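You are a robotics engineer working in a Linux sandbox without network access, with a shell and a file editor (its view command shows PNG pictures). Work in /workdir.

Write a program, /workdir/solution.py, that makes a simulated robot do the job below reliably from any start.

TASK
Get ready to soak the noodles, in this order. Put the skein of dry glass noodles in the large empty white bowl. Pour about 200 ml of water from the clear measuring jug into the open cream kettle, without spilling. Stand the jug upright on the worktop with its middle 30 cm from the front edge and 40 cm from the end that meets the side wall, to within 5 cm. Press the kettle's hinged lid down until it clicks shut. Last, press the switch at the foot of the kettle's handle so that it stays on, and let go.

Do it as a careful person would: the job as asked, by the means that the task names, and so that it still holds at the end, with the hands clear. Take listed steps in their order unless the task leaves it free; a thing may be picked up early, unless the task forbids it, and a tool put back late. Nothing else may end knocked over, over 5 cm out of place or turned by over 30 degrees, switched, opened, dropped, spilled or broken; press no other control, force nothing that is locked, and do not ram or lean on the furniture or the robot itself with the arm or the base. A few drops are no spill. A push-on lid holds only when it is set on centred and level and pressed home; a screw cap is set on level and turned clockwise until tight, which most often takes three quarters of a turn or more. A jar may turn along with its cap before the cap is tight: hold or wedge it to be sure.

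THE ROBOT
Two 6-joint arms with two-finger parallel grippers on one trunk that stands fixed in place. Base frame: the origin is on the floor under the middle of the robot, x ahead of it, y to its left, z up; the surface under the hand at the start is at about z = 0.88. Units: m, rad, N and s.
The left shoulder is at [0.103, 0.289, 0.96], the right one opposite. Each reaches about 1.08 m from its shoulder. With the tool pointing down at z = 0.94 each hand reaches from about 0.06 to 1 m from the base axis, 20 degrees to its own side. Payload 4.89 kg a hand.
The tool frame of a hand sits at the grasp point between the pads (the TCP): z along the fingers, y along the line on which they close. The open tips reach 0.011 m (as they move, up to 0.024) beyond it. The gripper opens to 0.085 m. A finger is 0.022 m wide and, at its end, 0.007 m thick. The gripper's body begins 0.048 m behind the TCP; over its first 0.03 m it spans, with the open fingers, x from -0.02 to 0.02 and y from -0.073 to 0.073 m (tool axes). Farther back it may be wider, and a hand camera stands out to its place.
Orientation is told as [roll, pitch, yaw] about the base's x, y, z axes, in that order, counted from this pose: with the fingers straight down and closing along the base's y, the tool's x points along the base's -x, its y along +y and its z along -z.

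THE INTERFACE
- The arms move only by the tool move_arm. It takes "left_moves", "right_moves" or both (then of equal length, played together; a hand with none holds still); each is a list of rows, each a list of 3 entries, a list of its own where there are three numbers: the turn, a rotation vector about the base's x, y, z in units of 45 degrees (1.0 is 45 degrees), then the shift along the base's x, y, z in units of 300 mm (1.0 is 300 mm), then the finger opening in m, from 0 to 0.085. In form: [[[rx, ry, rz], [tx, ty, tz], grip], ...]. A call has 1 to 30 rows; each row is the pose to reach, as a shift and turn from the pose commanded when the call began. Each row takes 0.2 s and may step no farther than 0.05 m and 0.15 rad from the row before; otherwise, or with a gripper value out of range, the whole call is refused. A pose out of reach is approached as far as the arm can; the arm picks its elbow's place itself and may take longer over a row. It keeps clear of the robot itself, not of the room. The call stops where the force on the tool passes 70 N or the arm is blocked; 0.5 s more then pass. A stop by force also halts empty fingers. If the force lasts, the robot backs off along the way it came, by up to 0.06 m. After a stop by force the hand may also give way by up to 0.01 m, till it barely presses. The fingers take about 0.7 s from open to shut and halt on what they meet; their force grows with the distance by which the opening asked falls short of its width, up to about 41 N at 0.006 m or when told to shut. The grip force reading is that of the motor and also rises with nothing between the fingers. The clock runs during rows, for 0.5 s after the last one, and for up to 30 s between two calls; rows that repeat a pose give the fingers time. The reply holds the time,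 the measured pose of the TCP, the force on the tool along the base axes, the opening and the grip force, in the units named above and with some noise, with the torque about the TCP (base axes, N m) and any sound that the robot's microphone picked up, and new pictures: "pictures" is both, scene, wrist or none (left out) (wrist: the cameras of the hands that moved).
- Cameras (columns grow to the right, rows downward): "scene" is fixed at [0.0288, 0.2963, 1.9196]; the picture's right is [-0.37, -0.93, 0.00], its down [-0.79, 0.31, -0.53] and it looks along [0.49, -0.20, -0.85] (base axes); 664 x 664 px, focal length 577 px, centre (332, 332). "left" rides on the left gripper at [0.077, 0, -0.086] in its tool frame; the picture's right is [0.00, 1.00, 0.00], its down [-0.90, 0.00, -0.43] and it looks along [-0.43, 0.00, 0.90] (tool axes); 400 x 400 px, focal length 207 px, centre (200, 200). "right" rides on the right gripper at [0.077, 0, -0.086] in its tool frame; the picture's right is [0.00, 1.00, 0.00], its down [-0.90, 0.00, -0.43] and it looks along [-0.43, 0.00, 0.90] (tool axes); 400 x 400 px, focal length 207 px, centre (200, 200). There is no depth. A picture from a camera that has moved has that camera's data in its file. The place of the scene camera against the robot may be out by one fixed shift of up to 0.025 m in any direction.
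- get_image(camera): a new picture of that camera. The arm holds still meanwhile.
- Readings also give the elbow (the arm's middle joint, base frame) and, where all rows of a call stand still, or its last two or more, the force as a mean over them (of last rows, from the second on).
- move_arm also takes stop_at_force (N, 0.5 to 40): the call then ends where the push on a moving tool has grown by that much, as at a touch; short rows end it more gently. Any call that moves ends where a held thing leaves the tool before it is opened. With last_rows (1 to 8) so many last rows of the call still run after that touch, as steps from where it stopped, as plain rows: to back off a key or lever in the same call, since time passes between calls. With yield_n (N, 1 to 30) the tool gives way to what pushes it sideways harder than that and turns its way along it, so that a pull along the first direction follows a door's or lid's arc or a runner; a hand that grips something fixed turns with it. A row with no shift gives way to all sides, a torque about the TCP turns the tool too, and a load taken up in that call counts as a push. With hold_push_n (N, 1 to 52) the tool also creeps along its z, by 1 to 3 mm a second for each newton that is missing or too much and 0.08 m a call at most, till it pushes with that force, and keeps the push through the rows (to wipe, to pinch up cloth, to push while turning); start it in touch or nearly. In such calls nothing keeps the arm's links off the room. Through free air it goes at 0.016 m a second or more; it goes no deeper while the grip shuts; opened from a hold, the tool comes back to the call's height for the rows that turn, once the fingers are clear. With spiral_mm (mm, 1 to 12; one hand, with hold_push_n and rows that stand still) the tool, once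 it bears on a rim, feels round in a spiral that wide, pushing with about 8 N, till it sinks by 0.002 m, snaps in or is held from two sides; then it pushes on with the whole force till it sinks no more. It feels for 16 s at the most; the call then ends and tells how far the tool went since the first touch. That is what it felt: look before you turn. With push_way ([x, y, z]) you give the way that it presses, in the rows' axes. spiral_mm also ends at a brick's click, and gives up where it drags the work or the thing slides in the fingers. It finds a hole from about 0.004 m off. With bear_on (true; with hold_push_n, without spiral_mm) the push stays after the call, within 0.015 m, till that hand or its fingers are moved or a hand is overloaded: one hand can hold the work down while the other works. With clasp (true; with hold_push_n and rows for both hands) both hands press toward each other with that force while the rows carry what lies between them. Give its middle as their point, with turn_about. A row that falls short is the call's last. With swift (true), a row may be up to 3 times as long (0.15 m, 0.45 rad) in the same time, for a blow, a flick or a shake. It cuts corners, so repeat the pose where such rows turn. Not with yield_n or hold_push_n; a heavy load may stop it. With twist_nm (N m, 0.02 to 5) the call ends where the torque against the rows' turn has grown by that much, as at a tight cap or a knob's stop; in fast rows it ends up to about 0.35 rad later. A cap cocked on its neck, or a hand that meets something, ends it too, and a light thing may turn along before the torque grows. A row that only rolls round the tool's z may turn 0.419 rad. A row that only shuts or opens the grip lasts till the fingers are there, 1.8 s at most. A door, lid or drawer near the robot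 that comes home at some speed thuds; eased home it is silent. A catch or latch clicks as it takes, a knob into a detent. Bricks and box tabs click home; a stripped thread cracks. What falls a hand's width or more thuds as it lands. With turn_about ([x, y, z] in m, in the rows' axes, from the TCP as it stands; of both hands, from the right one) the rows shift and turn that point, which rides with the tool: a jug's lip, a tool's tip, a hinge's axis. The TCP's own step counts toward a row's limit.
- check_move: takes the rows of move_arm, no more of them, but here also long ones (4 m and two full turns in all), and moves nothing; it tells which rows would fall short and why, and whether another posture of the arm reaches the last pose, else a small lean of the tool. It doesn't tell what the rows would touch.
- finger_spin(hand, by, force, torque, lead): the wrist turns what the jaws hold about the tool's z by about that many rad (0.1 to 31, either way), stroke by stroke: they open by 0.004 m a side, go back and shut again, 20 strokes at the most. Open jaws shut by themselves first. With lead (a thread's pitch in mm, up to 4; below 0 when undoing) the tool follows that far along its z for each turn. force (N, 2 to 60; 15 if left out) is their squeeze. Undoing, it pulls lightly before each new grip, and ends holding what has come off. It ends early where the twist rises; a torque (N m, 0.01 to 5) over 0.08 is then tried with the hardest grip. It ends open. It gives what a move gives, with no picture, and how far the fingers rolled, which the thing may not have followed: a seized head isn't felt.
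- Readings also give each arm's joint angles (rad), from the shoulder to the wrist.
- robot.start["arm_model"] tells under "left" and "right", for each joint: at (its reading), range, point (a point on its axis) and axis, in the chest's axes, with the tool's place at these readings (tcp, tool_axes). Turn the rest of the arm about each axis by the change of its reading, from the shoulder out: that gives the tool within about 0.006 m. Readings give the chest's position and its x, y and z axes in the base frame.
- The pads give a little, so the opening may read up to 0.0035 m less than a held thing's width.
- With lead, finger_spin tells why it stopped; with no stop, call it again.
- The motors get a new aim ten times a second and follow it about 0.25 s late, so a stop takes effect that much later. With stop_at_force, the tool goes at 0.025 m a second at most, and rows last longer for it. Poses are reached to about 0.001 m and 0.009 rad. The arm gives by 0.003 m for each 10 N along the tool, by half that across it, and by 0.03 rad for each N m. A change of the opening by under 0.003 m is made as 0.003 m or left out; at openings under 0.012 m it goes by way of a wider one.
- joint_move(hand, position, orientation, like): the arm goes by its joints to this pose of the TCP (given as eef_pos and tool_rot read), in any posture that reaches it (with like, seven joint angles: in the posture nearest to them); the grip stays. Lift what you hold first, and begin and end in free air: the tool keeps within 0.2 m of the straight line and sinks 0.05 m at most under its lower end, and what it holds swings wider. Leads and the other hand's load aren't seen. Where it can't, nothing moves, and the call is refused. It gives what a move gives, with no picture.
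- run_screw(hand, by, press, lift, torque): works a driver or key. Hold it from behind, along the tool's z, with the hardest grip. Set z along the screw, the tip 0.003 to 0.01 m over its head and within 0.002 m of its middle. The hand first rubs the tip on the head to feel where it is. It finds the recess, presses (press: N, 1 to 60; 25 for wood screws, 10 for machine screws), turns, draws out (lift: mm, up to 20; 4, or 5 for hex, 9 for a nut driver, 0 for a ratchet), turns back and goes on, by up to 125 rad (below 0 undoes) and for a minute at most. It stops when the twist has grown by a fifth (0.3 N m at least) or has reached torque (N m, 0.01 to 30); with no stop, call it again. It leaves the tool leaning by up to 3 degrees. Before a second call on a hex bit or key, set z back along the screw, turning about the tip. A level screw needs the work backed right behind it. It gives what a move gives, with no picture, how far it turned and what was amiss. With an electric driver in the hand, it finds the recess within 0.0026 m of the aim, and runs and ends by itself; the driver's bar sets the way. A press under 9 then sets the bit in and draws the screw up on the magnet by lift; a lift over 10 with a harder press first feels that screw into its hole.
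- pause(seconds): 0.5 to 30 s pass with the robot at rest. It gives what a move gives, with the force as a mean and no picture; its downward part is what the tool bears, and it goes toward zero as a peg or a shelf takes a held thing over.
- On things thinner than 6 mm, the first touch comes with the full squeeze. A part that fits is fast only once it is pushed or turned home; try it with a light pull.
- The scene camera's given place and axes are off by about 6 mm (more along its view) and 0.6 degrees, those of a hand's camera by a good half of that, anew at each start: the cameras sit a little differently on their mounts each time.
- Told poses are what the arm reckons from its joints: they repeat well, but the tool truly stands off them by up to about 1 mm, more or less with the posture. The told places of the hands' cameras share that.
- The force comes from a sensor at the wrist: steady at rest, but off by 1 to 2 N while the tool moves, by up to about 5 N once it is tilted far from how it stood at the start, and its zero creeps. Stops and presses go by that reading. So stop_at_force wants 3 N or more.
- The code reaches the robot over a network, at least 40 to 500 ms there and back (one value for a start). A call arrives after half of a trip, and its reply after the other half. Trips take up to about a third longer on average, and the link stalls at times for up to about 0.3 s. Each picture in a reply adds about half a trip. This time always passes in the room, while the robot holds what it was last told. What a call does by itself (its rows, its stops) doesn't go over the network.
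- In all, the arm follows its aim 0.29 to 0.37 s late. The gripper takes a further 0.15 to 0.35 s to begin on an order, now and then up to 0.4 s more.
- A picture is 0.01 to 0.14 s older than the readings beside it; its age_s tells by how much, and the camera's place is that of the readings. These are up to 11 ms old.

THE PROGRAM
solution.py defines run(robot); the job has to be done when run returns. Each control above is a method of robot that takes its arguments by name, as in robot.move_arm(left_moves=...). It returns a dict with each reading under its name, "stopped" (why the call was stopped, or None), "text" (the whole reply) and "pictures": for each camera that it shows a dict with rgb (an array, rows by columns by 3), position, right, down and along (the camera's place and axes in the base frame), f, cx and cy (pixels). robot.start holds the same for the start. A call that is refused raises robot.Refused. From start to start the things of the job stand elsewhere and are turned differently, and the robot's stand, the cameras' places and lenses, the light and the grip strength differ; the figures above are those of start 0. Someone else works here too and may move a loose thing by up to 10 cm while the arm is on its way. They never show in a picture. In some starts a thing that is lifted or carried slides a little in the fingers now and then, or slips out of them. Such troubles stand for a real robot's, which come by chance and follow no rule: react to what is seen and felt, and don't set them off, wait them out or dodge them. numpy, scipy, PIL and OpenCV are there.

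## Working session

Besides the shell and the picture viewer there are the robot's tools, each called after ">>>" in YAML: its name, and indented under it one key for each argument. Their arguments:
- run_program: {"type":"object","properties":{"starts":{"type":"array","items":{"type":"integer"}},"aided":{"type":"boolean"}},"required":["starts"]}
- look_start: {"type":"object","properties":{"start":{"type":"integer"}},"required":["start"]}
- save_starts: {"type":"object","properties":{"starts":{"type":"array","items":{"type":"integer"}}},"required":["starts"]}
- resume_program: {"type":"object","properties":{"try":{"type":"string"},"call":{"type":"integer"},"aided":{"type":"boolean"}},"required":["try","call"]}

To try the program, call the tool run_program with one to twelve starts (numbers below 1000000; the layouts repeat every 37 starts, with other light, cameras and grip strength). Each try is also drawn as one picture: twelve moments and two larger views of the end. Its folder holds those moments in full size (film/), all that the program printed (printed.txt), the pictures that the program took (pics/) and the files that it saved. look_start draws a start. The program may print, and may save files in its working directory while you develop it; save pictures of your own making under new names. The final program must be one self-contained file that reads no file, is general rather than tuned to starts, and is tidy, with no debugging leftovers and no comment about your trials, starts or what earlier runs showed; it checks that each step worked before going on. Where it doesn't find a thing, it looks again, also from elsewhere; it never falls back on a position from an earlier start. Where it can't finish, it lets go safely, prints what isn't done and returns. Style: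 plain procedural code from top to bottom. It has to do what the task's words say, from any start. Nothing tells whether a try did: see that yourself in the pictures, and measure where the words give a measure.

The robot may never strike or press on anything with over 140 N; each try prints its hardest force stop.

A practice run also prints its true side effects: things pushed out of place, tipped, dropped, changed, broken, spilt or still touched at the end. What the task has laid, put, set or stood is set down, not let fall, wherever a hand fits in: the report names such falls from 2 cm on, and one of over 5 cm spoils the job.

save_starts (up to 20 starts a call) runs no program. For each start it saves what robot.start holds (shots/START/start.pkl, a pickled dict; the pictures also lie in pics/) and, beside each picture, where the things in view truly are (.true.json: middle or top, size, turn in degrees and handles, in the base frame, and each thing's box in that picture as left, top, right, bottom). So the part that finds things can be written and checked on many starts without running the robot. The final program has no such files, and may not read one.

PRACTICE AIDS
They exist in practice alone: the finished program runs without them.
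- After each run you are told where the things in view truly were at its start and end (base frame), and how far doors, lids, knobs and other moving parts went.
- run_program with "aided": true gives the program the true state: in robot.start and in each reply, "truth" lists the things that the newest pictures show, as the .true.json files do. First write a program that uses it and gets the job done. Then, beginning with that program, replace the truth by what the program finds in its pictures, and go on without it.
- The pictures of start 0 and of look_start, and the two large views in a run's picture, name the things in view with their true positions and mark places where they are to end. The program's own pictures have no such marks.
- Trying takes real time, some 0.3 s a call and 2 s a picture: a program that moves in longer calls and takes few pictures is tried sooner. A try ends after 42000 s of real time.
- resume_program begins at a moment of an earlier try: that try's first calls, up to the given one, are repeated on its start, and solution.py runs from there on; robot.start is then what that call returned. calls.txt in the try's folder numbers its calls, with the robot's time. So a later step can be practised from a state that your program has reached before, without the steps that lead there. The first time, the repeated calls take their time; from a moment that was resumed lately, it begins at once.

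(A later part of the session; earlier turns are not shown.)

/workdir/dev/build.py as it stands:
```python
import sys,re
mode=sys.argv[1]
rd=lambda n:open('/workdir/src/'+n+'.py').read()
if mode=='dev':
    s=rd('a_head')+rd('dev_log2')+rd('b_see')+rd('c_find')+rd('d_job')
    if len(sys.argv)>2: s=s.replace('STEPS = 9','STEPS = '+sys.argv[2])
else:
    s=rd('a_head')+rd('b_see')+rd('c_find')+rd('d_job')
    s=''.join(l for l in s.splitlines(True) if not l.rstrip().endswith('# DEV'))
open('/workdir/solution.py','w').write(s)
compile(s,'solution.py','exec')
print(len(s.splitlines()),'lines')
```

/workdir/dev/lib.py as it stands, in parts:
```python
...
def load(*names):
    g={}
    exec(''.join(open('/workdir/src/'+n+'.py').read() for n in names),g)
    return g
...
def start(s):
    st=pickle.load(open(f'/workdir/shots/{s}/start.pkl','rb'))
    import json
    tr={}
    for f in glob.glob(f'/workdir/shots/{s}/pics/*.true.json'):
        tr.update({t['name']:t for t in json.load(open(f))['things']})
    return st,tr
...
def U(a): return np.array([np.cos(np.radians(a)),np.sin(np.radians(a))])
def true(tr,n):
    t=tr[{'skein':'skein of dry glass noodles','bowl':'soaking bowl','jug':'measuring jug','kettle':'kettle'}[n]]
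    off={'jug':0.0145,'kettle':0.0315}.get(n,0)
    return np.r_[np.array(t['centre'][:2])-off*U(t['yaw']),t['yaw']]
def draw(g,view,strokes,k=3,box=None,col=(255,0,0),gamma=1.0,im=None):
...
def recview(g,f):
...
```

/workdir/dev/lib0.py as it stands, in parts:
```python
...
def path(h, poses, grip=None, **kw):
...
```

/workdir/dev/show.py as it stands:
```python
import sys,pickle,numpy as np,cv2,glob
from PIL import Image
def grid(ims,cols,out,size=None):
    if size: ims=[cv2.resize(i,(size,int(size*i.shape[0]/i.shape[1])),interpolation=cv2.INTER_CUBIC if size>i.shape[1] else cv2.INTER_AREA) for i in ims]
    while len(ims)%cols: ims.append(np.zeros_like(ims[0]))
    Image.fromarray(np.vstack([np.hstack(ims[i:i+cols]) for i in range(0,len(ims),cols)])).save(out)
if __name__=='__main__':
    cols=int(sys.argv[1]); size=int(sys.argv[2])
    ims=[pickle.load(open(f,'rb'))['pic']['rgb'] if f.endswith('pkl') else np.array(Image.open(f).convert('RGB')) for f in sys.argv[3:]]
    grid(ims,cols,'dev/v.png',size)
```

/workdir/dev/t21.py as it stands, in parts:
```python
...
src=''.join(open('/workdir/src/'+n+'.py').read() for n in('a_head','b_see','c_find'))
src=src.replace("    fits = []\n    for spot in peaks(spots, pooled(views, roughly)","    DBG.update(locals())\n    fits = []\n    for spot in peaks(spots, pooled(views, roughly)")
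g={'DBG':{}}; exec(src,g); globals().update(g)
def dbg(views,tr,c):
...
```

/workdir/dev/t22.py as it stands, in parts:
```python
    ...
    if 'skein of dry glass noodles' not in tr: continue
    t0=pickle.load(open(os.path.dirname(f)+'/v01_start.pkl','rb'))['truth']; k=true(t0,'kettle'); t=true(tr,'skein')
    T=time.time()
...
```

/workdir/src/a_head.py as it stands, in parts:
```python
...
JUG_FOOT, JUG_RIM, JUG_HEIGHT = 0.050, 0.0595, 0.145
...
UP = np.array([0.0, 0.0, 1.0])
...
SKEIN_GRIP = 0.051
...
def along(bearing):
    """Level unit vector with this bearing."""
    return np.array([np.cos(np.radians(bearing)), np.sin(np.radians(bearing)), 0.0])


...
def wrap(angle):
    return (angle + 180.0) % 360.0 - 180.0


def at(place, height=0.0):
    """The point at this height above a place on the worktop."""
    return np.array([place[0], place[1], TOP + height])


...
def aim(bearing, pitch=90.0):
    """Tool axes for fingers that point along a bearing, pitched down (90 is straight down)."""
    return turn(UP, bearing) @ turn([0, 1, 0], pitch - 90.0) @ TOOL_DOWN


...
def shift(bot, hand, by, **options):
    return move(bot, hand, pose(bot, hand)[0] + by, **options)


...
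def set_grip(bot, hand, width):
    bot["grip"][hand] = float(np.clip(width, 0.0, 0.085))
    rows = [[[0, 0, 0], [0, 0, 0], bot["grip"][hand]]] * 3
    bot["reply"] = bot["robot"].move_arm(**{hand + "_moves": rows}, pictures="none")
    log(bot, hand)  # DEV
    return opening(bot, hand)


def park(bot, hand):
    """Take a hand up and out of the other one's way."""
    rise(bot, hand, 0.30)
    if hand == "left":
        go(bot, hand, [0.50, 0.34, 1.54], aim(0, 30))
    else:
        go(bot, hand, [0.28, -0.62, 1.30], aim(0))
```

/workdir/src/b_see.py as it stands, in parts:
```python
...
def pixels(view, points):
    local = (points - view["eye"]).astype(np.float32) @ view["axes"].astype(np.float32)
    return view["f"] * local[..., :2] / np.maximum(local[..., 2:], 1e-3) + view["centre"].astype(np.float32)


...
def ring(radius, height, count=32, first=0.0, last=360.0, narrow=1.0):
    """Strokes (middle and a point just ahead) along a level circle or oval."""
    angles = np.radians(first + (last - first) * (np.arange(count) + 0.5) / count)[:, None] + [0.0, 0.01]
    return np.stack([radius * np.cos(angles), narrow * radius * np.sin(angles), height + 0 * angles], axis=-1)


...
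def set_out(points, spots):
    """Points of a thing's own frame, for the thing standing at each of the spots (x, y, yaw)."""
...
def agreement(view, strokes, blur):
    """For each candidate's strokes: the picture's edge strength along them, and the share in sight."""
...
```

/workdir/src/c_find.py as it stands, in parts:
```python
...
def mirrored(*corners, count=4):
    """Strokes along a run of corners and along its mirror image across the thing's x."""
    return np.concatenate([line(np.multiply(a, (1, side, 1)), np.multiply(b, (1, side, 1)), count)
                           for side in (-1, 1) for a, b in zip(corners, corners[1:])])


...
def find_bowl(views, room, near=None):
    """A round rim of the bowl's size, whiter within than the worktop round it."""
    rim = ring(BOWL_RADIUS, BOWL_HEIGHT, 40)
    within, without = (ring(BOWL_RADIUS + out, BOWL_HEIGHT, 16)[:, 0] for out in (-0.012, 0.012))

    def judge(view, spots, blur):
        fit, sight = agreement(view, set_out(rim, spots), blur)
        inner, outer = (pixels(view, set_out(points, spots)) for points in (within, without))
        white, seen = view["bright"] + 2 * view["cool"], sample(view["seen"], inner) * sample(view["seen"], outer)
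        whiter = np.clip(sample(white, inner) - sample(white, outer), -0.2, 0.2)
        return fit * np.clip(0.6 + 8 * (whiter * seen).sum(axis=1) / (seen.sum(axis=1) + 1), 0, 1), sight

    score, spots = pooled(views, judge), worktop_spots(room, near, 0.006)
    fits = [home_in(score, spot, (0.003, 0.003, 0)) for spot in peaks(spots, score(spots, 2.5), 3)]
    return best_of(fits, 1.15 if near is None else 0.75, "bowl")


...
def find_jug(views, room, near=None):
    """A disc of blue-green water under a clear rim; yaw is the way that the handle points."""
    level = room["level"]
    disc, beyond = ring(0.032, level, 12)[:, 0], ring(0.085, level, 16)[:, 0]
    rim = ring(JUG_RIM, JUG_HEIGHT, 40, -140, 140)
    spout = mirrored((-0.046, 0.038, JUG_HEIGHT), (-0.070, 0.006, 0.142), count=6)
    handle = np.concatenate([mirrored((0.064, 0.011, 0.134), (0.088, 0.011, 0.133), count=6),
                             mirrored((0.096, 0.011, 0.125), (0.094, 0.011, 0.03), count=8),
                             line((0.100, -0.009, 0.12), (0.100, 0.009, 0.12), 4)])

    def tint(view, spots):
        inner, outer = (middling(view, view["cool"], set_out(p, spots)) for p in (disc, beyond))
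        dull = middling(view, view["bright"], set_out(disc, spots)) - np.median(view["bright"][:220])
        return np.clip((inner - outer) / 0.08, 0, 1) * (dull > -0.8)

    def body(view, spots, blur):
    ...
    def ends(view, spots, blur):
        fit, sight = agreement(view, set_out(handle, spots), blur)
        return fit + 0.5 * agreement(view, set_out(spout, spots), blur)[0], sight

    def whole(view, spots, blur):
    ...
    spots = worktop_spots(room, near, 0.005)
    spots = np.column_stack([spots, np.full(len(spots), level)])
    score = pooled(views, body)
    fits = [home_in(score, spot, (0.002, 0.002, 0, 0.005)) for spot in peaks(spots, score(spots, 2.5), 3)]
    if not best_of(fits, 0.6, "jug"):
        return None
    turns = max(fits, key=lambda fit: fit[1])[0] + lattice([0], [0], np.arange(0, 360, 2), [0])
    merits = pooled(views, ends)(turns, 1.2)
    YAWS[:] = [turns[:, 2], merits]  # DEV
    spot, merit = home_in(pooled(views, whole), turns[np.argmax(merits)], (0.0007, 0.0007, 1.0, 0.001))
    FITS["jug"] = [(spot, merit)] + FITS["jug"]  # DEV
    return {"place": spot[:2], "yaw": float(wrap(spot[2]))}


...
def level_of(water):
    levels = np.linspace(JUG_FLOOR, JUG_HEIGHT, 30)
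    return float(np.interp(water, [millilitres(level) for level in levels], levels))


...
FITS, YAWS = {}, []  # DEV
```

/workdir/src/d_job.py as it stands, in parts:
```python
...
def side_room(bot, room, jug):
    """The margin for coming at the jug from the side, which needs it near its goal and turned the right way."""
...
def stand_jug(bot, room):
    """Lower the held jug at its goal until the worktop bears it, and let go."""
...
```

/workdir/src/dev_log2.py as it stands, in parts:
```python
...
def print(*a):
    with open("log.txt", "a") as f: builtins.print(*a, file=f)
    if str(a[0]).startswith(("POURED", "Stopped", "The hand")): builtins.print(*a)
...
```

View /workdir/dev/v.png

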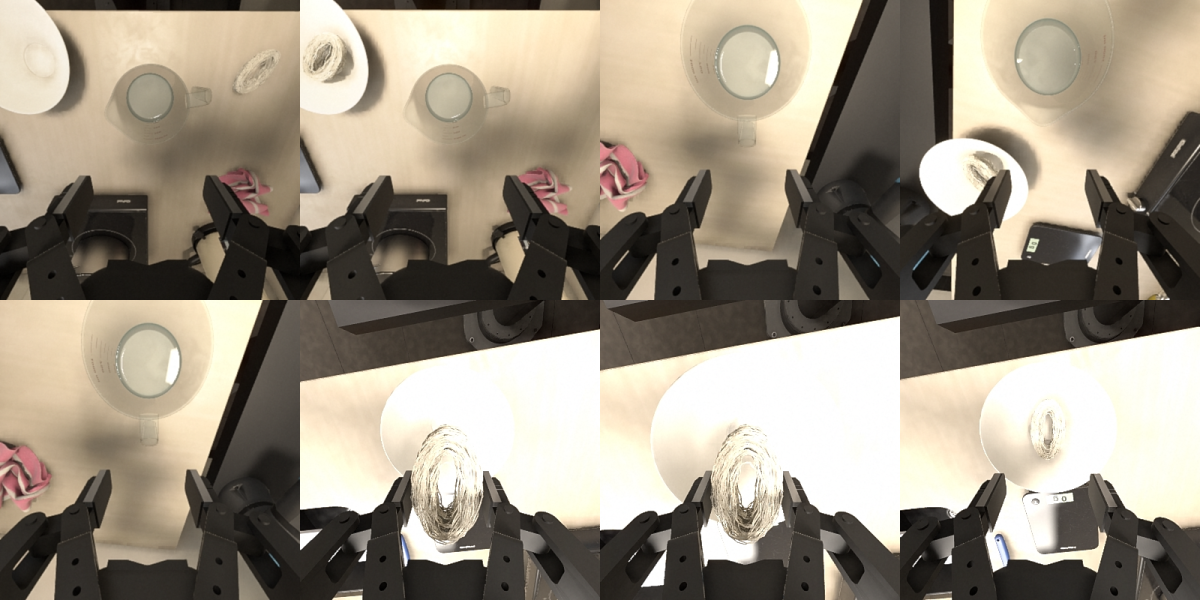

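```bash
cd /workdir && sed -n '/plan_drop/,/in bowl/p' runs/016_start126/log.txt | cut -c1-200; cd dev; cat > t23.py <<'E'
from lib import *
src=''.join(open('/workdir/src/'+n+'.py').read() for n in('a_head','b_see','c_find'))
src=src.replace("    YAWS[:] =","    DBG.update(locals())\n    YAWS[:] =")
g={'DBG':{}}; exec(src,g); globals().update(g)
ims=[]; rows=[]
for f in sorted(glob.glob('../runs/01[4-9]*/v*_jug*.png')+glob.glob('../runs/0[2-9]*/v*_jug*.png')):
    if 'close_jug' not in f: continue
    v,tr,d=recview(g,f)
    t0=pickle.load(open(os.path.dirname(f)+'/v01_start.pkl','rb'))['truth']; k=true(t0,'kettle'); t=true(tr,'jug')
    after=any(x<f for x in glob.glob(os.path.dirname(f)+'/v*stand_jug.png'))
    r=find_jug([v],{'corner':{'place':np.array([k[0]-.665,k[1]+.253])},'level':level_of(90 if after else 260)},t[:2]+[.003,.003]); D=g['DBG']
    yaws,m=g['YAWS']; ok=np.abs(wrap(yaws-t[2]))<12
    sp=D['turns'][ok][np.argmax(m[ok])]; bad=D['turns'][~ok][np.argmax(m[~ok])]
    parts=[agreement(v,set_out(D[n],s[None]),1.2) for s in(sp,bad) for n in('handle','spout')]
    rows.append((m[ok].max()-m[~ok].max(),f[8:],round(m[ok].max(),2),round(m[~ok].max(),2),round(wrap(bad[2]-t[2])),np.round(parts,2).reshape(4,2).tolist(),v,sp,D))
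rows.sort(key=lambda r:r[0])
for r in rows[:12]: print(*r[1:5],np.round(r[5],2).tolist())
print(len(rows),np.percentile([r[0] for r in rows],[10,50,90]))
for r in [rows[0],rows[3],rows[5],rows[7]]:
    v,sp,D=r[6:]; c=pixels(v,at(sp[:2]+.085*U(sp[2]),.11)[None])[0].astype(int).clip(60,340)
    for col in(None,1): ims.append(draw(g,v,set_out(D['handle'],sp[None]) if col else None,k=3,box=(c[0]-50,c[1]-60,c[0]+50,c[1]+60),gamma=2.5))
cv2.imwrite('v.png',np.vstack([np.hstack(ims[:4]),np.hstack(ims[4:])])[...,::-1])
E
python t23.py
```

```text
plan_drop right 0.012 [ 0.  0. -1.]
  t=49.3 r [0.358, -0.3669, 1.085] [0.004, 0.002, -0.154] F [-0.3, 0.5, -0.2] T [-0.06, -0.03, 0.02] w 0.0531 10.8 
 pic v08_close_bowl160 {'skein o': ([0.357, -0.367, 1.076], -10.0, 0), 'soaking': ([0.362, -0.369, 0.922], 79.0, 0), 'measuri': ([0.354, 0.065, 0.952], -33.0, 0)}
SEE bowl [ 0.362 -0.369] yaw 0 err [-0.  0.] 0  merit [1.22, 0.42, 0.31]
  t=53.2 r [0.3622, -0.3687, 1.0149] [0.002, -0.005, -0.155] F [-0.4, 0.5, -0.2] T [-0.06, -0.07, 0.02] w 0.0531 10.3 
 pic v09_close_bowl090 {'skein o': ([0.361, -0.369, 1.006], -10.0, 0), 'soaking': ([0.362, -0.369, 0.922], 79.0, 0), 'measuri': ([0.354, 0.065, 0.952], -33.0, 0)}
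SEE bowl [ 0.362 -0.369] yaw 0 err [-0.  0.] 0  merit [0.77, 0.3, 0.29]
  t=57.8 r [0.3623, -0.3694, 0.9342] [0.004, 0.003, -0.155] F [-0.7, 0.2, -0.3] T [0.0, -0.11, 0.02] w 0.0531 10.1 !! ["stopped in row 3 (right hand): the force on the tool changed by as much as was a
  t=59.6 r [0.3623, -0.3694, 0.9344] [0.004, 0.003, -0.155] F [-0.2, 0.0, 0.1] T [0.01, -0.04, 0.01] w 0.0685 0.2 
  t=61.4 r [0.3616, -0.3694, 1.0805] [0.004, 0.003, -0.155] F [-0.5, 0.5, -0.8] T [-0.06, -0.09, 0.0] w 0.0685 0.2 
 pic v10_skein_is_in_bowl {'skein o': ([0.361, -0.369, 0.926], -10.0, 2), 'soaking': ([0.362, -0.369, 0.922], 79.0, 0), 'measuri': ([0.354, 0.065, 0.952], -33.0, 0)}
in bowl True (np.float64(0.875), np.float32(2.346219))
016_start122/v13_close_jug110.png 0.47 0.56 -173 [[0.47, 1.0], [0.0, 0.0], [0.0, 0.0], [0.83, 1.0]]
016_start122/v11_close_jug110.png 0.49 0.56 -173 [[0.49, 1.0], [0.0, 0.0], [0.0, 0.0], [0.85, 1.0]]
016_start122/v15_close_jug110.png 0.51 0.57 -173 [[0.51, 1.0], [0.0, 0.0], [0.0, 0.0], [0.86, 1.0]]
016_start119/v11_close_jug110.png 0.57 0.57 172 [[0.57, 1.0], [0.0, 0.0], [0.0, 0.0], [0.85, 1.0]]
016_start112/v11_close_jug110.png 0.98 0.95 -48 [[0.69, 1.0], [0.57, 1.0], [0.59, 0.59], [0.23, 0.5]]
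016_start121/v11_close_jug110.png 0.55 0.49 174 [[0.55, 1.0], [0.0, 0.0], [0.0, 0.0], [0.74, 1.0]]
016_start126/v13_close_jug110.png 0.5 0.42 173 [[0.5, 1.0], [0.0, 0.0], [0.0, 0.0], [0.63, 1.0]]
016_start122/v12_close_jug110.png 0.39 0.3 -155 [[0.0, 0.0], [0.58, 1.0], [0.28, 1.0], [0.05, 0.08]]
016_start3/v12_close_jug110.png 0.97 0.84 13 [[0.47, 1.0], [0.99, 1.0], [0.38, 1.0], [0.91, 1.0]]
016_start122/v14_close_jug110.png 0.47 0.32 -155 [[0.0, 0.0], [0.71, 1.0], [0.29, 1.0], [0.05, 0.08]]
015_start95/v11_close_jug110.png 0.61 0.43 18 [[0.61, 1.0], [0.0, 0.0], [0.38, 1.0], [0.11, 0.09]]
016_start130/v11_close_jug110.png 0.66 0.46 95 [[0.66, 1.0], [0.0, 0.0], [0.22, 1.0], [0.49, 1.0]]
128 [0.25043138 0.69038945 0.88144747]
```

View /workdir/dev/v.png

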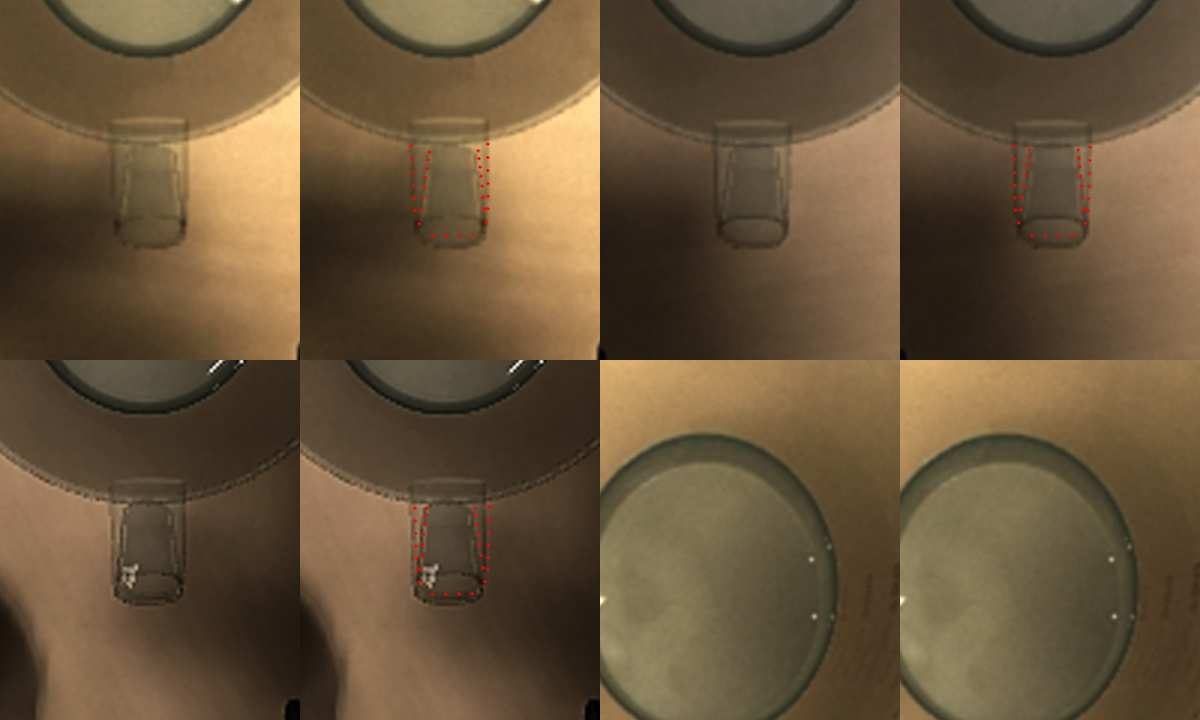

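```bash
cd /workdir && grep -E "^ pic|^  t=" runs/016_start126/log.txt | head -32 | sed -e "s/{'skein.*'soaking'/ /" -e "s/'measuri.*//" | cut -c1-135; python - <<'E'
p='/workdir/src/c_find.py'; s=open(p).read()
s=s.replace('''    spout = mirrored((-0.046, 0.038, JUG_HEIGHT), (-0.070, 0.006, 0.142), count=6)
''','''    spout = mirrored((-0.046, 0.038, JUG_HEIGHT), (-0.070, 0.006, 0.142), count=6)
    no_spout = ring(JUG_RIM, JUG_HEIGHT, 12, 160, 200)
''')
s=s.replace('''        fit, sight = agreement(view, set_out(handle, spots), blur)
        return fit + 0.5 * agreement(view, set_out(spout, spots), blur)[0], sight
''','''        (fit, sight), (pointed, _), (plain, _) = (
            agreement(view, set_out(strokes, spots), blur) for strokes in (handle, spout, no_spout))
        return fit + 0.5 * (pointed - np.maximum(plain, 0)), sight
''')
open(p,'w').write(s)
E
cd dev; python t23.py | cut -c1-150; python t18.py | grep -A1 jug
```

```text
 pic v01_start  : ([0.358, -0.366, 0.922], 74.0, 0), 
 pic v02_start  : ([0.358, -0.366, 0.922], 74.0, 0), 
  t=4.6 r [0.2798, -0.6196, 1.3003] [0.0, -0.002, 0.0] F [-0.2, 0.6, 0.0] T [-0.08, -0.03, 0.0] w 0.0851 0.0 !! ['the right upper arm l
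  t=7.7 l [0.4283, 0.3796, 1.1798] [-0.002, 0.002, -0.002] F [-0.5, 0.3, 0.1] T [-0.03, -0.07, 0.01] w 0.0851 0.0 
 pic v03_search_jug  : ([0.362, -0.369, 0.922], 79.0, 0), 
  t=10.5 l [0.4284, 0.1501, 1.1801] [0.004, -0.002, -0.002] F [0.8, 1.7, -0.3] T [-0.24, 0.11, 0.01] w 0.0851 0.1 
 pic v04_search_jug  : ([0.362, -0.369, 0.922], 79.0, 0), 
  t=14.5 l [0.3712, 0.0718, 1.1801] [-0.002, -0.001, 0.007] F [0.3, 0.8, -0.2] T [-0.09, 0.04, -0.01] w 0.0851 0.0 
 pic v05_close_jug000  : ([0.362, -0.369, 0.922], 79.0, 0), 
  t=18.5 l [0.5, 0.3409, 1.54] [0.007, -1.044, -0.012] F [1.4, -1.4, -3.1] T [0.01, -0.19, 0.07] w 0.0851 0.0 
  t=25.4 r [0.3408, 0.1034, 1.1283] [0.002, -0.002, -1.457] F [-0.2, 0.3, -0.3] T [-0.03, -0.03, 0.0] w 0.0851 0.0 
  t=27.4 r [0.3531, 0.2458, 1.0937] [-0.004, 0.0, -1.75] F [0.1, 0.2, -0.1] T [-0.01, -0.01, 0.02] w 0.0851 0.0 
 pic v06_close_skein190  : ([0.362, -0.369, 0.922], 79.0, 0), 
  t=32.5 r [0.3521, 0.2446, 0.9995] [0.007, 0.002, -1.758] F [-0.3, 0.0, 0.3] T [0.0, -0.06, 0.02] w 0.0851 0.1 
 pic v07_close_skein095  : ([0.362, -0.369, 0.922], 79.0, 0), 
  t=35.6 r [0.3533, 0.2477, 0.9539] [-0.003, 0.0, -1.723] F [0.0, 0.4, -0.2] T [-0.04, -0.01, 0.03] w 0.0762 0.2 
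  t=38.4 r [0.3532, 0.2474, 0.9036] [-0.003, 0.0, -1.723] F [0.0, -0.1, 0.1] T [0.03, 0.0, 0.03] w 0.0762 0.1 
  t=40.7 r [0.3535, 0.2474, 0.9043] [-0.002, 0.0, -1.723] F [-0.3, -0.3, 0.6] T [0.02, -0.03, 0.03] w 0.0531 10.7 
  t=43.5 r [0.3532, 0.2483, 1.0938] [-0.003, 0.0, -1.723] F [-0.6, 0.3, -1.3] T [-0.02, -0.09, 0.0] w 0.0531 10.1 
  t=49.3 r [0.358, -0.3669, 1.085] [0.004, 0.002, -0.154] F [-0.3, 0.5, -0.2] T [-0.06, -0.03, 0.02] w 0.0531 10.8 
 pic v08_close_bowl160  : ([0.362, -0.369, 0.922], 79.0, 0), 
  t=53.2 r [0.3622, -0.3687, 1.0149] [0.002, -0.005, -0.155] F [-0.4, 0.5, -0.2] T [-0.06, -0.07, 0.02] w 0.0531 10.3 
 pic v09_close_bowl090  : ([0.362, -0.369, 0.922], 79.0, 0), 
  t=57.8 r [0.3623, -0.3694, 0.9342] [0.004, 0.003, -0.155] F [-0.7, 0.2, -0.3] T [0.0, -0.11, 0.02] w 0.0531 10.1 !! ["stopped in row 
  t=59.6 r [0.3623, -0.3694, 0.9344] [0.004, 0.003, -0.155] F [-0.2, 0.0, 0.1] T [0.01, -0.04, 0.01] w 0.0685 0.2 
  t=61.4 r [0.3616, -0.3694, 1.0805] [0.004, 0.003, -0.155] F [-0.5, 0.5, -0.8] T [-0.06, -0.09, 0.0] w 0.0685 0.2 
 pic v10_skein_is_in_bowl  : ([0.362, -0.369, 0.922], 79.0, 0), 
  t=63.1 r [0.3615, -0.3691, 1.1795] [0.004, 0.002, -0.155] F [-0.4, 0.0, -0.3] T [0.0, -0.07, -0.01] w 0.0685 0.1 
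  t=65.7 r [0.2798, -0.6203, 1.3008] [-0.002, -0.002, 0.0] F [-0.3, 0.3, 0.1] T [-0.03, -0.05, 0.0] w 0.0685 0.1 
  t=70.2 l [0.7447, 0.2873, 1.1435] [0.002, -0.52, 0.349] F [0.0, 0.5, -0.5] T [-0.08, 0.0, -0.07] w 0.0851 0.0 
 pic v11_close_kettle000  : ([0.362, -0.369, 0.922], 79.0, 0), 
  t=71.8 l [0.7444, 0.2875, 1.1813] [0.0, -0.52, 0.349] F [1.1, 0.4, -1.4] T [-0.03, 0.07, -0.02] w 0.0851 0.1 
016_start122/v12_close_jug110.png 0.39 0.3 -155 [[0.0, 0.0], [0.58, 1.0], [0.28, 1.0], [0.05, 0.08]]
016_start122/v14_close_jug110.png 0.47 0.32 -155 [[0.0, 0.0], [0.71, 1.0], [0.29, 1.0], [0.05, 0.08]]
015_start95/v11_close_jug110.png 0.61 0.43 18 [[0.61, 1.0], [0.0, 0.0], [0.38, 1.0], [0.11, 0.09]]
016_start122/v11_close_jug110.png 0.49 0.3 15 [[0.49, 1.0], [0.0, 0.0], [0.3, 1.0], [0.0, 0.0]]
016_start122/v13_close_jug110.png 0.47 0.27 15 [[0.47, 1.0], [0.0, 0.0], [0.27, 1.0], [0.0, 0.0]]
016_start122/v15_close_jug110.png 0.51 0.31 15 [[0.51, 1.0], [0.0, 0.0], [0.31, 1.0], [0.0, 0.08]]
016_start3/v12_close_jug110.png 0.74 0.53 13 [[0.47, 1.0], [0.99, 1.0], [0.38, 1.0], [0.91, 1.0]]
016_start115/v11_close_jug110.png 0.64 0.39 14 [[0.64, 1.0], [0.0, 0.0], [0.37, 1.0], [0.05, 0.08]]
016_start130/v11_close_jug110.png 0.66 0.39 -13 [[0.66, 1.0], [0.0, 0.0], [0.35, 1.0], [0.08, 0.08]]
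016_start126/v13_close_jug110.png 0.5 0.23 17 [[0.5, 1.0], [0.0, 0.0], [0.18, 1.0], [0.09, 0.08]]
016_start121/v11_close_jug110.png 0.55 0.25 -16 [[0.55, 1.0], [0.0, 0.0], [0.25, 1.0], [0.01, 0.1]]
014_start35/v12_close_jug110.png 0.79 0.48 15 [[0.71, 1.0], [0.28, 1.0], [0.49, 1.0], [0.18, 1.0]]
128 [0.31857076 0.7898379  1.0599805 ]
jug err med 2.0 max 8.3 true merit [0.69 0.77 0.93] false [0.38 0.46 0.63]
   bad [(2, 8, -93, [0.82, 0.35]), (3, 5, -19, [0.69, 0.25]), (39, 7, -82, [0.79, 0.25]), (40, 1, -95, [0.83, 0.63]), (45, 1, -15, [0.71, 0.26])]
```

```bash
cd /workdir && grep -h "!!" runs/01[456]*/log.txt | sed -e 's/.*!! //' | sed -e 's/[0-9]\+/N/g' | cut -c1-135 | sort | uniq -c | sort -rn | head -20; grep -l "upper arm" runs/01[456]*/log.txt; grep -h "upper arm" runs/01[456]*/log.txt | cut -c1-260; python - <<'E'
import pickle,numpy as np
st=pickle.load(open('/workdir/shots/15/start.pkl','rb'))
print(st['text'][:1100])
for k in('point','axis','at'): print(k,np.round(st['arm_model']['right'][k],3).tolist())
E
python dev/show.py 2 500 runs/016_start126/film/0[01]*
```

```text
     46 ['heard: click', "stopped in row N (left hand): the force on the tool changed by as much as was asked; the commanded pose now lies on t
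     40 ["stopped in row N (left hand): the force on the tool changed by as much as was asked; the commanded pose now lies on the row's lin"]
     17 ["stopped in row N (left hand): the force on the tool changed by as much as was asked; the commanded pose now lies on the row's line"]
      7 ["stopped in row N (right hand): the force on the tool changed by as much as was asked; the commanded pose now lies on the row's lin"]
      1 ['the right upper arm leant on something, up to N N']
runs/016_start126/log.txt
  t=4.6 r [0.2798, -0.6196, 1.3003] [0.0, -0.002, 0.0] F [-0.2, 0.6, 0.0] T [-0.08, -0.03, 0.0] w 0.0851 0.0 !! ['the right upper arm leant on something, up to 5 N']
clock: 0.0
left_eef_pos: [0.3618, 0.3059, 1.3008]
left_tool_rot: [0.0, 0.004, 0.0]
left_force: [0.0, 0.0, 0.0]
left_ft_torque: [0.0, 0.0, 0.0]
left_grip_width: 0.0851
left_finger_force: 0.1
left_joint angles: [-0.066, -0.363, 0.0, 1.442, 1.075, 1.571, -0.066]
left_elbow: [-0.0901, 0.403, 1.3569]
right_eef_pos: [0.3854, -0.0458, 1.3567]
right_tool_rot: [0.0, 0.0, 0.0]
right_force: [0.0, 0.0, 0.0]
right_ft_torque: [0.0, 0.0, 0.0]
right_grip_width: 0.0851
right_finger_force: 0.0
right_joint angles: [0.581, 0.12, 0.0, 0.866, 0.984, 1.571, 0.581]
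right_elbow: [0.0981, -0.3861, 1.382]
chest position: [-0.0001, -0.0001, 0.9601]
chest axes: [[1.0, -0.0002, 0.0], [0.0002, 1.0, 0.0], [0.0, 0.0, 1.0]]
point [[0.06, -0.42, 0.0], [-0.016, -0.305, 0.0], [-0.016, -0.305, 0.0], [0.099, -0.386, 0.422], [0.372, -0.207, 0.638], [0.302, -0.101, 0.638], [0.385, -0.046, 0.538]]
axis [[0.0, 0.0, 1.0], [-0.549, 0.836, 0.0], [0.0, 0.0, 0.0], [-0.549, 0.836, 0.0], [0.549, -0.836, 0.0], [-0.836, -0.549, 0.0], [-0.0, -0.0, -1.0]]
at [0.581, 0.12, 0.0, 0.866, 0.985, 1.571, 0.581]
```

View /workdir/dev/v.png

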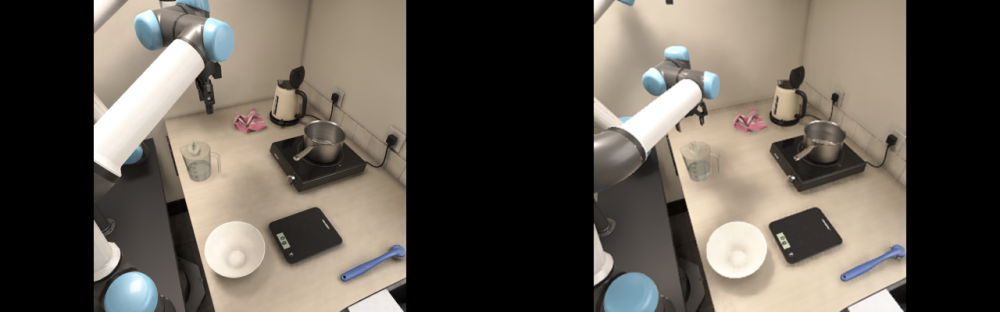

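```bash
cd /workdir && python - <<'E'
p='src/a_head.py'; s=open(p).read()
s=s.replace('''    """Take a hand up and out of the other one's way."""''','''    """Take a hand up and out of the other one's way, without swinging its shoulder over the worktop."""''')
s=s.replace("[0.28, -0.62, 1.30], aim(0)","[0.50, -0.56, 1.36], aim(0)")
open(p,'w').write(s)
p='src/c_find.py'; s=open(p).read()
s=s.replace('1.15 if near is None else 0.75, "bowl"','1.15 if near is None else 0.55, "bowl"')
open(p,'w').write(s)
open('src/dev_inject.py','w').write('''

# ---- development only: wrong beliefs, once each
RNG = np.random.default_rng()
DONE = set()
def once(key, chance):
    if key in DONE: return False
    DONE.add(key)
    return RNG.random() < chance
def wrong(key, lo, hi):
    d = RNG.uniform(lo, hi) * along(RNG.uniform(0, 360)); print("POUR inject", key, d[:2].round(3)); return d
_close_in, _take_jug, _side_view, _view_jug, _go = close_in, take_jug, side_view, view_jug, go
def close_in(bot, hand, room, name, plan, gaps):
    if gaps[0] > 0 and once(("early", name), 0.5):
        room[name] = dict(room[name], place=room[name]["place"] + wrong("early " + name, 0.06, 0.10)[:2])
    point, axes = _close_in(bot, hand, room, name, plan, gaps)
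    if gaps[0] > 0 and once(("late", name), 0.7):
        d = wrong("late " + name, 0.03, 0.10); point = point + d
        room[name] = dict(room[name], place=room[name]["place"] + d[:2])
    return point, axes
def take_jug(bot, room):
    if once("take", 0.6):
        room["jug"] = dict(room["jug"], place=room["jug"]["place"] + wrong("take", 0.03, 0.10)[:2])
    return _take_jug(bot, room)
def view_jug(bot, room):
    _view_jug(bot, room)
    if sys._getframe(1).f_code.co_name == "measure_water" and side_room(bot, room, room["jug"]) >= 0.005 and once("side", 0.7):
        for _ in range(50):
            jug = dict(room["jug"], place=room["jug"]["place"] + RNG.uniform(0.03, 0.10) * along(RNG.uniform(0, 360))[:2])
            if side_room(bot, room, jug) >= 0.005:
                print("POUR inject side", (jug["place"] - room["jug"]["place"]).round(3)); room["jug"] = jug; break
def go(bot, hand, point, axes=None, **options):
    if bot["held"] == "skein" and once("slip", 0.6):
        print("POUR inject slip"); shift(bot, hand, UP * 0.018); set_grip(bot, hand, 0.07); shift(bot, hand, UP * 0.04); bot["grip"][hand] = SKEIN_GRIP
    _go(bot, hand, point, axes, **options)
''')
p='dev/build.py'; s=open(p).read()
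s=s.replace("if mode=='dev':","if mode in('dev','inject'):").replace("    if len(sys.argv)>2","    if mode=='inject': s+=rd('dev_inject')\n    if len(sys.argv)>2")
open(p,'w').write(s)
E
python dev/build.py inject 4; cd dev; python mock.py n | grep -v "{}$"
```

```text
1241 lines
```

>>> run_program:
  starts: [126,122,134,135,136,138]
  aided: true

```text
start 126: the program ran to its end; ended at 330 s after 142 calls; force stops 0; side effects: none; picture: runs/017_start126/film.png
truly, at the start (base frame, m): skein of dry glass noodles middle [0.354, 0.248, 0.895], turned -100.0 degrees; soaking bowl middle [0.358, -0.366, 0.922], turned 74.0 degrees; measuring jug middle [0.354, 0.065, 0.952], turned -33.0 degrees; kettle middle [0.925, 0.317, 0.994], turned -70.0 degrees; worktop left of the sink top [0.45, -0.1, 0.88], turned -90.0 degrees; kettle lid middle [0.933, 0.297, 1.152], turned to 82.0 degrees (shut 0.0, open 82.0); kettle switch middle [0.842, 0.262, 0.918], turned to 0.0 degrees (shut 0.0, open 14.0)
truly, at the end (base frame, m): skein of dry glass noodles middle [0.356, -0.366, 0.926], turned -11.0 degrees; soaking bowl middle [0.358, -0.366, 0.922], turned 74.0 degrees; measuring jug middle [0.548, 0.21, 0.952], turned 109.0 degrees; kettle middle [0.925, 0.317, 0.994], turned -70.0 degrees; worktop left of the sink top [0.45, -0.1, 0.88], turned -90.0 degrees; kettle lid middle [0.933, 0.297, 1.152], turned to 81.9 degrees (shut 0.0, open 82.0)
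truly, parts that move: kettle lid turns from 0 (shut) to 82 (open) degrees: 82 at the start, 81.9 to 82 on the way, 81.9 at the end; kettle switch turns from 0 (shut) to 14 (open) degrees: 0 at the start, 0 to 0 on the way, 0 at the end; kitchen scale tare button slides from 0 (shut) to 2 (open) mm: -0 at the start, -0 to -0 on the way, -0 at the end; induction plate heat dial turns from 210 (shut) to 0 (open) degrees: 210 at the start, 210 to 210 on the way, 210 at the end
POURED 197 of 297

start 122: the program ran to its end; ended at 284 s after 136 calls; force stops 0; side effects: none; picture: runs/017_start122/film.png
truly, at the start (base frame, m): skein of dry glass noodles middle [0.357, 0.324, 0.895], turned 141.0 degrees; soaking bowl middle [0.336, -0.131, 0.922], turned -163.0 degrees; measuring jug middle [0.407, 0.114, 0.952], turned 99.0 degrees; kettle middle [0.925, 0.317, 0.994], turned -70.0 degrees; worktop left of the sink top [0.45, -0.1, 0.88], turned -90.0 degrees; kettle lid middle [0.933, 0.297, 1.152], turned to 82.0 degrees (shut 0.0, open 82.0); kettle switch middle [0.842, 0.262, 0.918], turned to 0.0 degrees (shut 0.0, open 14.0)
truly, at the end (base frame, m): skein of dry glass noodles middle [0.363, -0.14, 0.925], turned 125.0 degrees; soaking bowl middle [0.343, -0.132, 0.922], turned -162.0 degrees; measuring jug middle [0.548, 0.205, 0.952], turned 108.0 degrees; kettle middle [0.925, 0.317, 0.994], turned -70.0 degrees; worktop left of the sink top [0.45, -0.1, 0.88], turned -90.0 degrees; kettle lid middle [0.933, 0.297, 1.152], turned to 81.9 degrees (shut 0.0, open 82.0); kettle switch middle [0.842, 0.262, 0.918], turned to 0.0 degrees (shut 0.0, open 14.0)
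truly, parts that move: kettle lid turns from 0 (shut) to 82 (open) degrees: 82 at the start, 81.9 to 82 on the way, 81.9 at the end; kettle switch turns from 0 (shut) to 14 (open) degrees: 0 at the start, 0 to 0 on the way, 0 at the end; induction plate heat dial turns from 210 (shut) to 0 (open) degrees: 210 at the start, 210 to 210 on the way, 210 at the end; kitchen scale tare button slides from 0 (shut) to 2 (open) mm: -0 at the start, -0 to -0 on the way, -0 at the end
POURED -0 of 283
POURED 196 of 283

start 134: the program ran to its end; ended at 311 s after 126 calls; force stops 0; side effects: none; picture: runs/017_start134/film.png
truly, at the start (base frame, m): skein of dry glass noodles middle [0.309, 0.161, 0.895], turned -4.0 degrees; soaking bowl middle [0.343, -0.089, 0.922], turned 75.0 degrees; measuring jug middle [0.46, 0.28, 0.952], turned -11.0 degrees; kettle middle [0.925, 0.367, 0.994], turned -70.0 degrees; worktop left of the sink top [0.45, -0.05, 0.88], turned -90.0 degrees; kettle lid middle [0.933, 0.347, 1.152], turned to 82.0 degrees (shut 0.0, open 82.0); kettle switch middle [0.842, 0.312, 0.918], turned to 0.0 degrees (shut 0.0, open 14.0)
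truly, at the end (base frame, m): skein of dry glass noodles middle [0.34, -0.086, 0.925], turned -44.0 degrees; soaking bowl middle [0.343, -0.089, 0.922], turned 75.0 degrees; measuring jug middle [0.548, 0.26, 0.952], turned 109.0 degrees; kettle middle [0.925, 0.367, 0.994], turned -70.0 degrees; worktop left of the sink top [0.45, -0.05, 0.88], turned -90.0 degrees; kettle lid middle [0.933, 0.347, 1.152], turned to 81.9 degrees (shut 0.0, open 82.0); kettle switch middle [0.842, 0.312, 0.918], turned to 0.0 degrees (shut 0.0, open 14.0)
truly, parts that move: kettle lid turns from 0 (shut) to 82 (open) degrees: 82 at the start, 81.9 to 82 on the way, 81.9 at the end; kettle switch turns from 0 (shut) to 14 (open) degrees: 0 at the start, 0 to 0 on the way, 0 at the end; induction plate heat dial turns from 210 (shut) to 0 (open) degrees: 210 at the start, 210 to 210 on the way, 210 at the end; kitchen scale tare button slides from 0 (shut) to 2 (open) mm: -0 at the start, -0 to -0 on the way, -0 at the end
POURED 200 of 301

start 135: the program ran to its end; ended at 278 s after 121 calls; force stops 0; side effects: soaking bowl tipped; soaking bowl was pushed out of place; picture: runs/017_start135/film.png
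truly, at the start (base frame, m): skein of dry glass noodles middle [0.325, 0.282, 0.895], turned 22.0 degrees; soaking bowl middle [0.444, -0.365, 0.922], turned -124.0 degrees; measuring jug middle [0.428, 0.049, 0.952], turned -4.0 degrees; kettle middle [0.925, 0.317, 0.994], turned -70.0 degrees; worktop left of the sink top [0.45, -0.1, 0.88], turned -90.0 degrees; kettle lid middle [0.933, 0.297, 1.152], turned to 82.0 degrees (shut 0.0, open 82.0); kettle switch middle [0.842, 0.262, 0.918], turned to 0.0 degrees (shut 0.0, open 14.0)
truly, at the end (base frame, m): skein of dry glass noodles middle [0.517, -0.417, 0.913], turned -9.0 degrees; soaking bowl middle [0.473, -0.401, 0.933], turned -121.0 degrees; measuring jug middle [0.547, 0.211, 0.952], turned 109.0 degrees; kettle middle [0.925, 0.317, 0.994], turned -70.0 degrees; worktop left of the sink top [0.45, -0.1, 0.88], turned -90.0 degrees; kettle lid middle [0.933, 0.297, 1.152], turned to 81.9 degrees (shut 0.0, open 82.0); kettle switch middle [0.842, 0.262, 0.918], turned to 0.0 degrees (shut 0.0, open 14.0)
truly, parts that move: kettle lid turns from 0 (shut) to 82 (open) degrees: 82 at the start, 81.9 to 82 on the way, 81.9 at the end; kettle switch turns from 0 (shut) to 14 (open) degrees: 0 at the start, 0 to 0 on the way, 0 at the end; induction plate heat dial turns from 210 (shut) to 0 (open) degrees: 210 at the start, 210 to 210 on the way, 210 at the end; kitchen scale tare button slides from 0 (shut) to 2 (open) mm: -0 at the start, -0 to -0 on the way, -0 at the end
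POURED 0 of 301
POURED 196 of 301

start 136: the program ran to its end; ended at 248 s after 119 calls; force stops 0; side effects: none; picture: runs/017_start136/film.png
truly, at the start (base frame, m): skein of dry glass noodles middle [0.532, 0.322, 0.895], turned -8.0 degrees; soaking bowl middle [0.456, -0.223, 0.922], turned -116.0 degrees; measuring jug middle [0.477, 0.117, 0.952], turned 53.0 degrees; kettle middle [0.925, 0.367, 0.994], turned -70.0 degrees; worktop left of the sink top [0.45, -0.05, 0.88], turned -90.0 degrees; kettle lid middle [0.933, 0.347, 1.152], turned to 82.0 degrees (shut 0.0, open 82.0); kettle switch middle [0.842, 0.312, 0.918], turned to 0.0 degrees (shut 0.0, open 14.0)
truly, at the end (base frame, m): skein of dry glass noodles middle [0.456, -0.225, 0.926], turned -55.0 degrees; soaking bowl middle [0.456, -0.223, 0.922], turned -116.0 degrees; measuring jug middle [0.548, 0.255, 0.952], turned 106.0 degrees; kettle middle [0.925, 0.367, 0.994], turned -70.0 degrees; worktop left of the sink top [0.45, -0.05, 0.88], turned -90.0 degrees; kettle lid middle [0.933, 0.347, 1.152], turned to 81.9 degrees (shut 0.0, open 82.0); kettle switch middle [0.842, 0.312, 0.918], turned to 0.0 degrees (shut 0.0, open 14.0)
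truly, parts that move: kettle lid turns from 0 (shut) to 82 (open) degrees: 82 at the start, 81.9 to 82 on the way, 81.9 at the end; kettle switch turns from 0 (shut) to 14 (open) degrees: 0 at the start, 0 to 0 on the way, 0 at the end; induction plate heat dial turns from 210 (shut) to 0 (open) degrees: 210 at the start, 210 to 210 on the way, 210 at the end; kitchen scale tare button slides from 0 (shut) to 2 (open) mm: -0 at the start, -0 to -0 on the way, -0 at the end
POURED 200 of 313

start 138: the program ran to its end; ended at 283 s after 124 calls; force stops 0; side effects: none; picture: runs/017_start138/film.png
truly, at the start (base frame, m): skein of dry glass noodles middle [0.42, 0.07, 0.895], turned 128.0 degrees; soaking bowl middle [0.446, -0.14, 0.922], turned -77.0 degrees; measuring jug middle [0.432, 0.328, 0.952], turned 75.0 degrees; kettle middle [0.975, 0.317, 0.994], turned -70.0 degrees; worktop left of the sink top [0.5, -0.1, 0.88], turned -90.0 degrees; kettle lid middle [0.983, 0.297, 1.152], turned to 82.0 degrees (shut 0.0, open 82.0); kettle switch middle [0.892, 0.262, 0.918], turned to 0.0 degrees (shut 0.0, open 14.0)
truly, at the end (base frame, m): skein of dry glass noodles middle [0.46, -0.135, 0.921], turned 5.0 degrees; soaking bowl middle [0.451, -0.145, 0.922], turned -80.0 degrees; measuring jug middle [0.595, 0.211, 0.952], turned 108.0 degrees; kettle middle [0.975, 0.317, 0.994], turned -70.0 degrees; kettle lid middle [0.983, 0.297, 1.152], turned to 81.9 degrees (shut 0.0, open 82.0)
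truly, parts that move: kettle lid turns from 0 (shut) to 82 (open) degrees: 82 at the start, 81.9 to 82 on the way, 81.9 at the end; kettle switch turns from 0 (shut) to 14 (open) degrees: 0 at the start, 0 to 0 on the way, 0 at the end; induction plate heat dial turns from 210 (shut) to 0 (open) degrees: 210 at the start, 210 to 210 on the way, 210 at the end; kitchen scale tare button slides from 0 (shut) to 2 (open) mm: -0 at the start, -0 to -0 on the way, -0 at the end
POURED 194 of 286
```

```bash
cd /workdir && for d in runs/017_*; do echo $d $(grep -E "inject|in bowl|NONE|leant" $d/log.txt | sed -e 's/POUR inject//' -e 's/merit.*//' -e 's/np.float[0-9]*//g' | cut -c1-60 | tr '\n' ';'); done; for s in 135 122 138; do echo; sed -n '/late bowl/,/in bowl/p' runs/017_start$s/log.txt | grep -E "^  t=|SEE" | cut -c1-140 | head -12; done;  python dev/show.py 3 330 $(for s in 135 122 138; do ls runs/017_start$s/v*is_in_bowl.png | tail -1; done)
```

```text
runs/017_start122 early skein [-0. 0.067]; late skein [-0.034 -0.01 ]; early bowl [ 0.077 -0.014]; late bowl [ 0.042 -0.014];in bowl True ((0.7840909090909091), (2.1144104)); late jug [-0.08 -0.003]; side [0.034 0.084];SEE level NONE ; take [-0.033 0.05 ];SEE level NONE ;
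runs/017_start126 SEE jug NONE ;SEE jug NONE ; late skein [-0.036 0.016]; slip;in bowl False ((0.0), (0.03174855)); early bowl [-0.002 0.095];in bowl True ((0.9015151515151515), (2.3992531)); late jug [-0.052 0.047]; side [0.031 0.007];SEE level NONE ;
runs/017_start134 late skein [-0.003 0.039]; slip;in bowl False ((0.42045454545454547), (0.9666201));SEE skein NONE ;SEE skein NONE ; early bowl [-0.058 0.016];in bowl True ((0.946969696969697), (2.5010262)); side [0.042 0.034];SEE level NONE ;
runs/017_start135 early skein [0.061 0.044]; late skein [0.063 0.002]; late bowl [ 0.076 -0.05 ];in bowl True ((0.9166666666666666), (2.6356854)); side [-0.028 0.023];SEE level NONE ; take [-0.017 -0.093];SEE level NONE ;
runs/017_start136 early skein [0.034 0.074]; late skein [ 0.002 -0.047]; early bowl [-0.068 0.016];in bowl True ((0.9848484848484849), (2.6894107)); late jug [-0.009 -0.031]; side [0.024 0.031];SEE level NONE ;
runs/017_start138 slip;in bowl False ((0.2765151515151515), (0.78814954)); early bowl [-0.07 0.001]; late bowl [ 0.021 -0.029];in bowl True ((0.8939393939393939), (2.238353)); late jug [-0.077 0.042]; side [-0.028 0.073];SEE level NONE ;

  t=81.7 r [0.5143, -0.4118, 0.9313] [-0.002, 0.005, -0.122] F [-0.1, -0.3, -0.5] T [0.04, -0.03, 0.01] w 0.0539 6.0 !! ["stopped in row 4 (
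  t=83.5 r [0.5149, -0.4111, 0.9311] [0.0, 0.007, -0.12] F [0.0, -0.1, 0.8] T [0.0, 0.01, 0.0] w 0.0679 0.1 
  t=85.2 r [0.514, -0.4109, 1.0798] [-0.002, 0.005, -0.122] F [-0.1, -0.1, -0.4] T [0.02, -0.01, -0.02] w 0.0679 0.0 

  t=67.9 l [0.3667, -0.1421, 0.9435] [0.003, -0.004, -0.932] F [-0.8, 0.8, -1.4] T [-0.13, -0.12, 0.01] w 0.054 5.2 !! ["stopped in row 3 (l
  t=69.1 l [0.3683, -0.1428, 0.9421] [0.005, -0.005, -0.93] F [-0.1, 0.2, -0.7] T [-0.05, -0.01, 0.01] w 0.054 5.0 !! ["stopped in row 1 (le
  t=70.8 l [0.3675, -0.1429, 0.9424] [-0.004, 0.002, -0.932] F [-1.0, -0.7, -0.2] T [-0.04, -0.04, -0.02] w 0.068 0.1 
  t=72.3 l [0.367, -0.1422, 1.0798] [-0.004, 0.002, -0.932] F [-0.5, -0.4, -1.3] T [0.06, -0.07, 0.01] w 0.0685 0.0 

  t=83.2 r [0.4613, -0.1637, 0.9434] [-0.002, -0.002, 0.253] F [-0.3, -0.2, -0.9] T [0.02, -0.05, -0.01] w 0.0532 6.0 !! ["stopped in row 3 
  t=84.3 r [0.4619, -0.1644, 0.9424] [-0.002, -0.002, 0.253] F [-0.1, 0.1, -0.7] T [-0.01, -0.04, 0.0] w 0.0532 6.2 !! ["stopped in row 1 (r
  t=86.0 r [0.4616, -0.1641, 0.9428] [-0.002, -0.002, 0.253] F [-1.2, 1.6, 0.4] T [-0.01, -0.09, -0.01] w 0.0684 0.1 
  t=87.5 r [0.4618, -0.1645, 1.0799] [0.0, -0.002, 0.253] F [-0.2, -0.2, -0.6] T [0.0, -0.04, 0.0] w 0.0689 0.0 
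```

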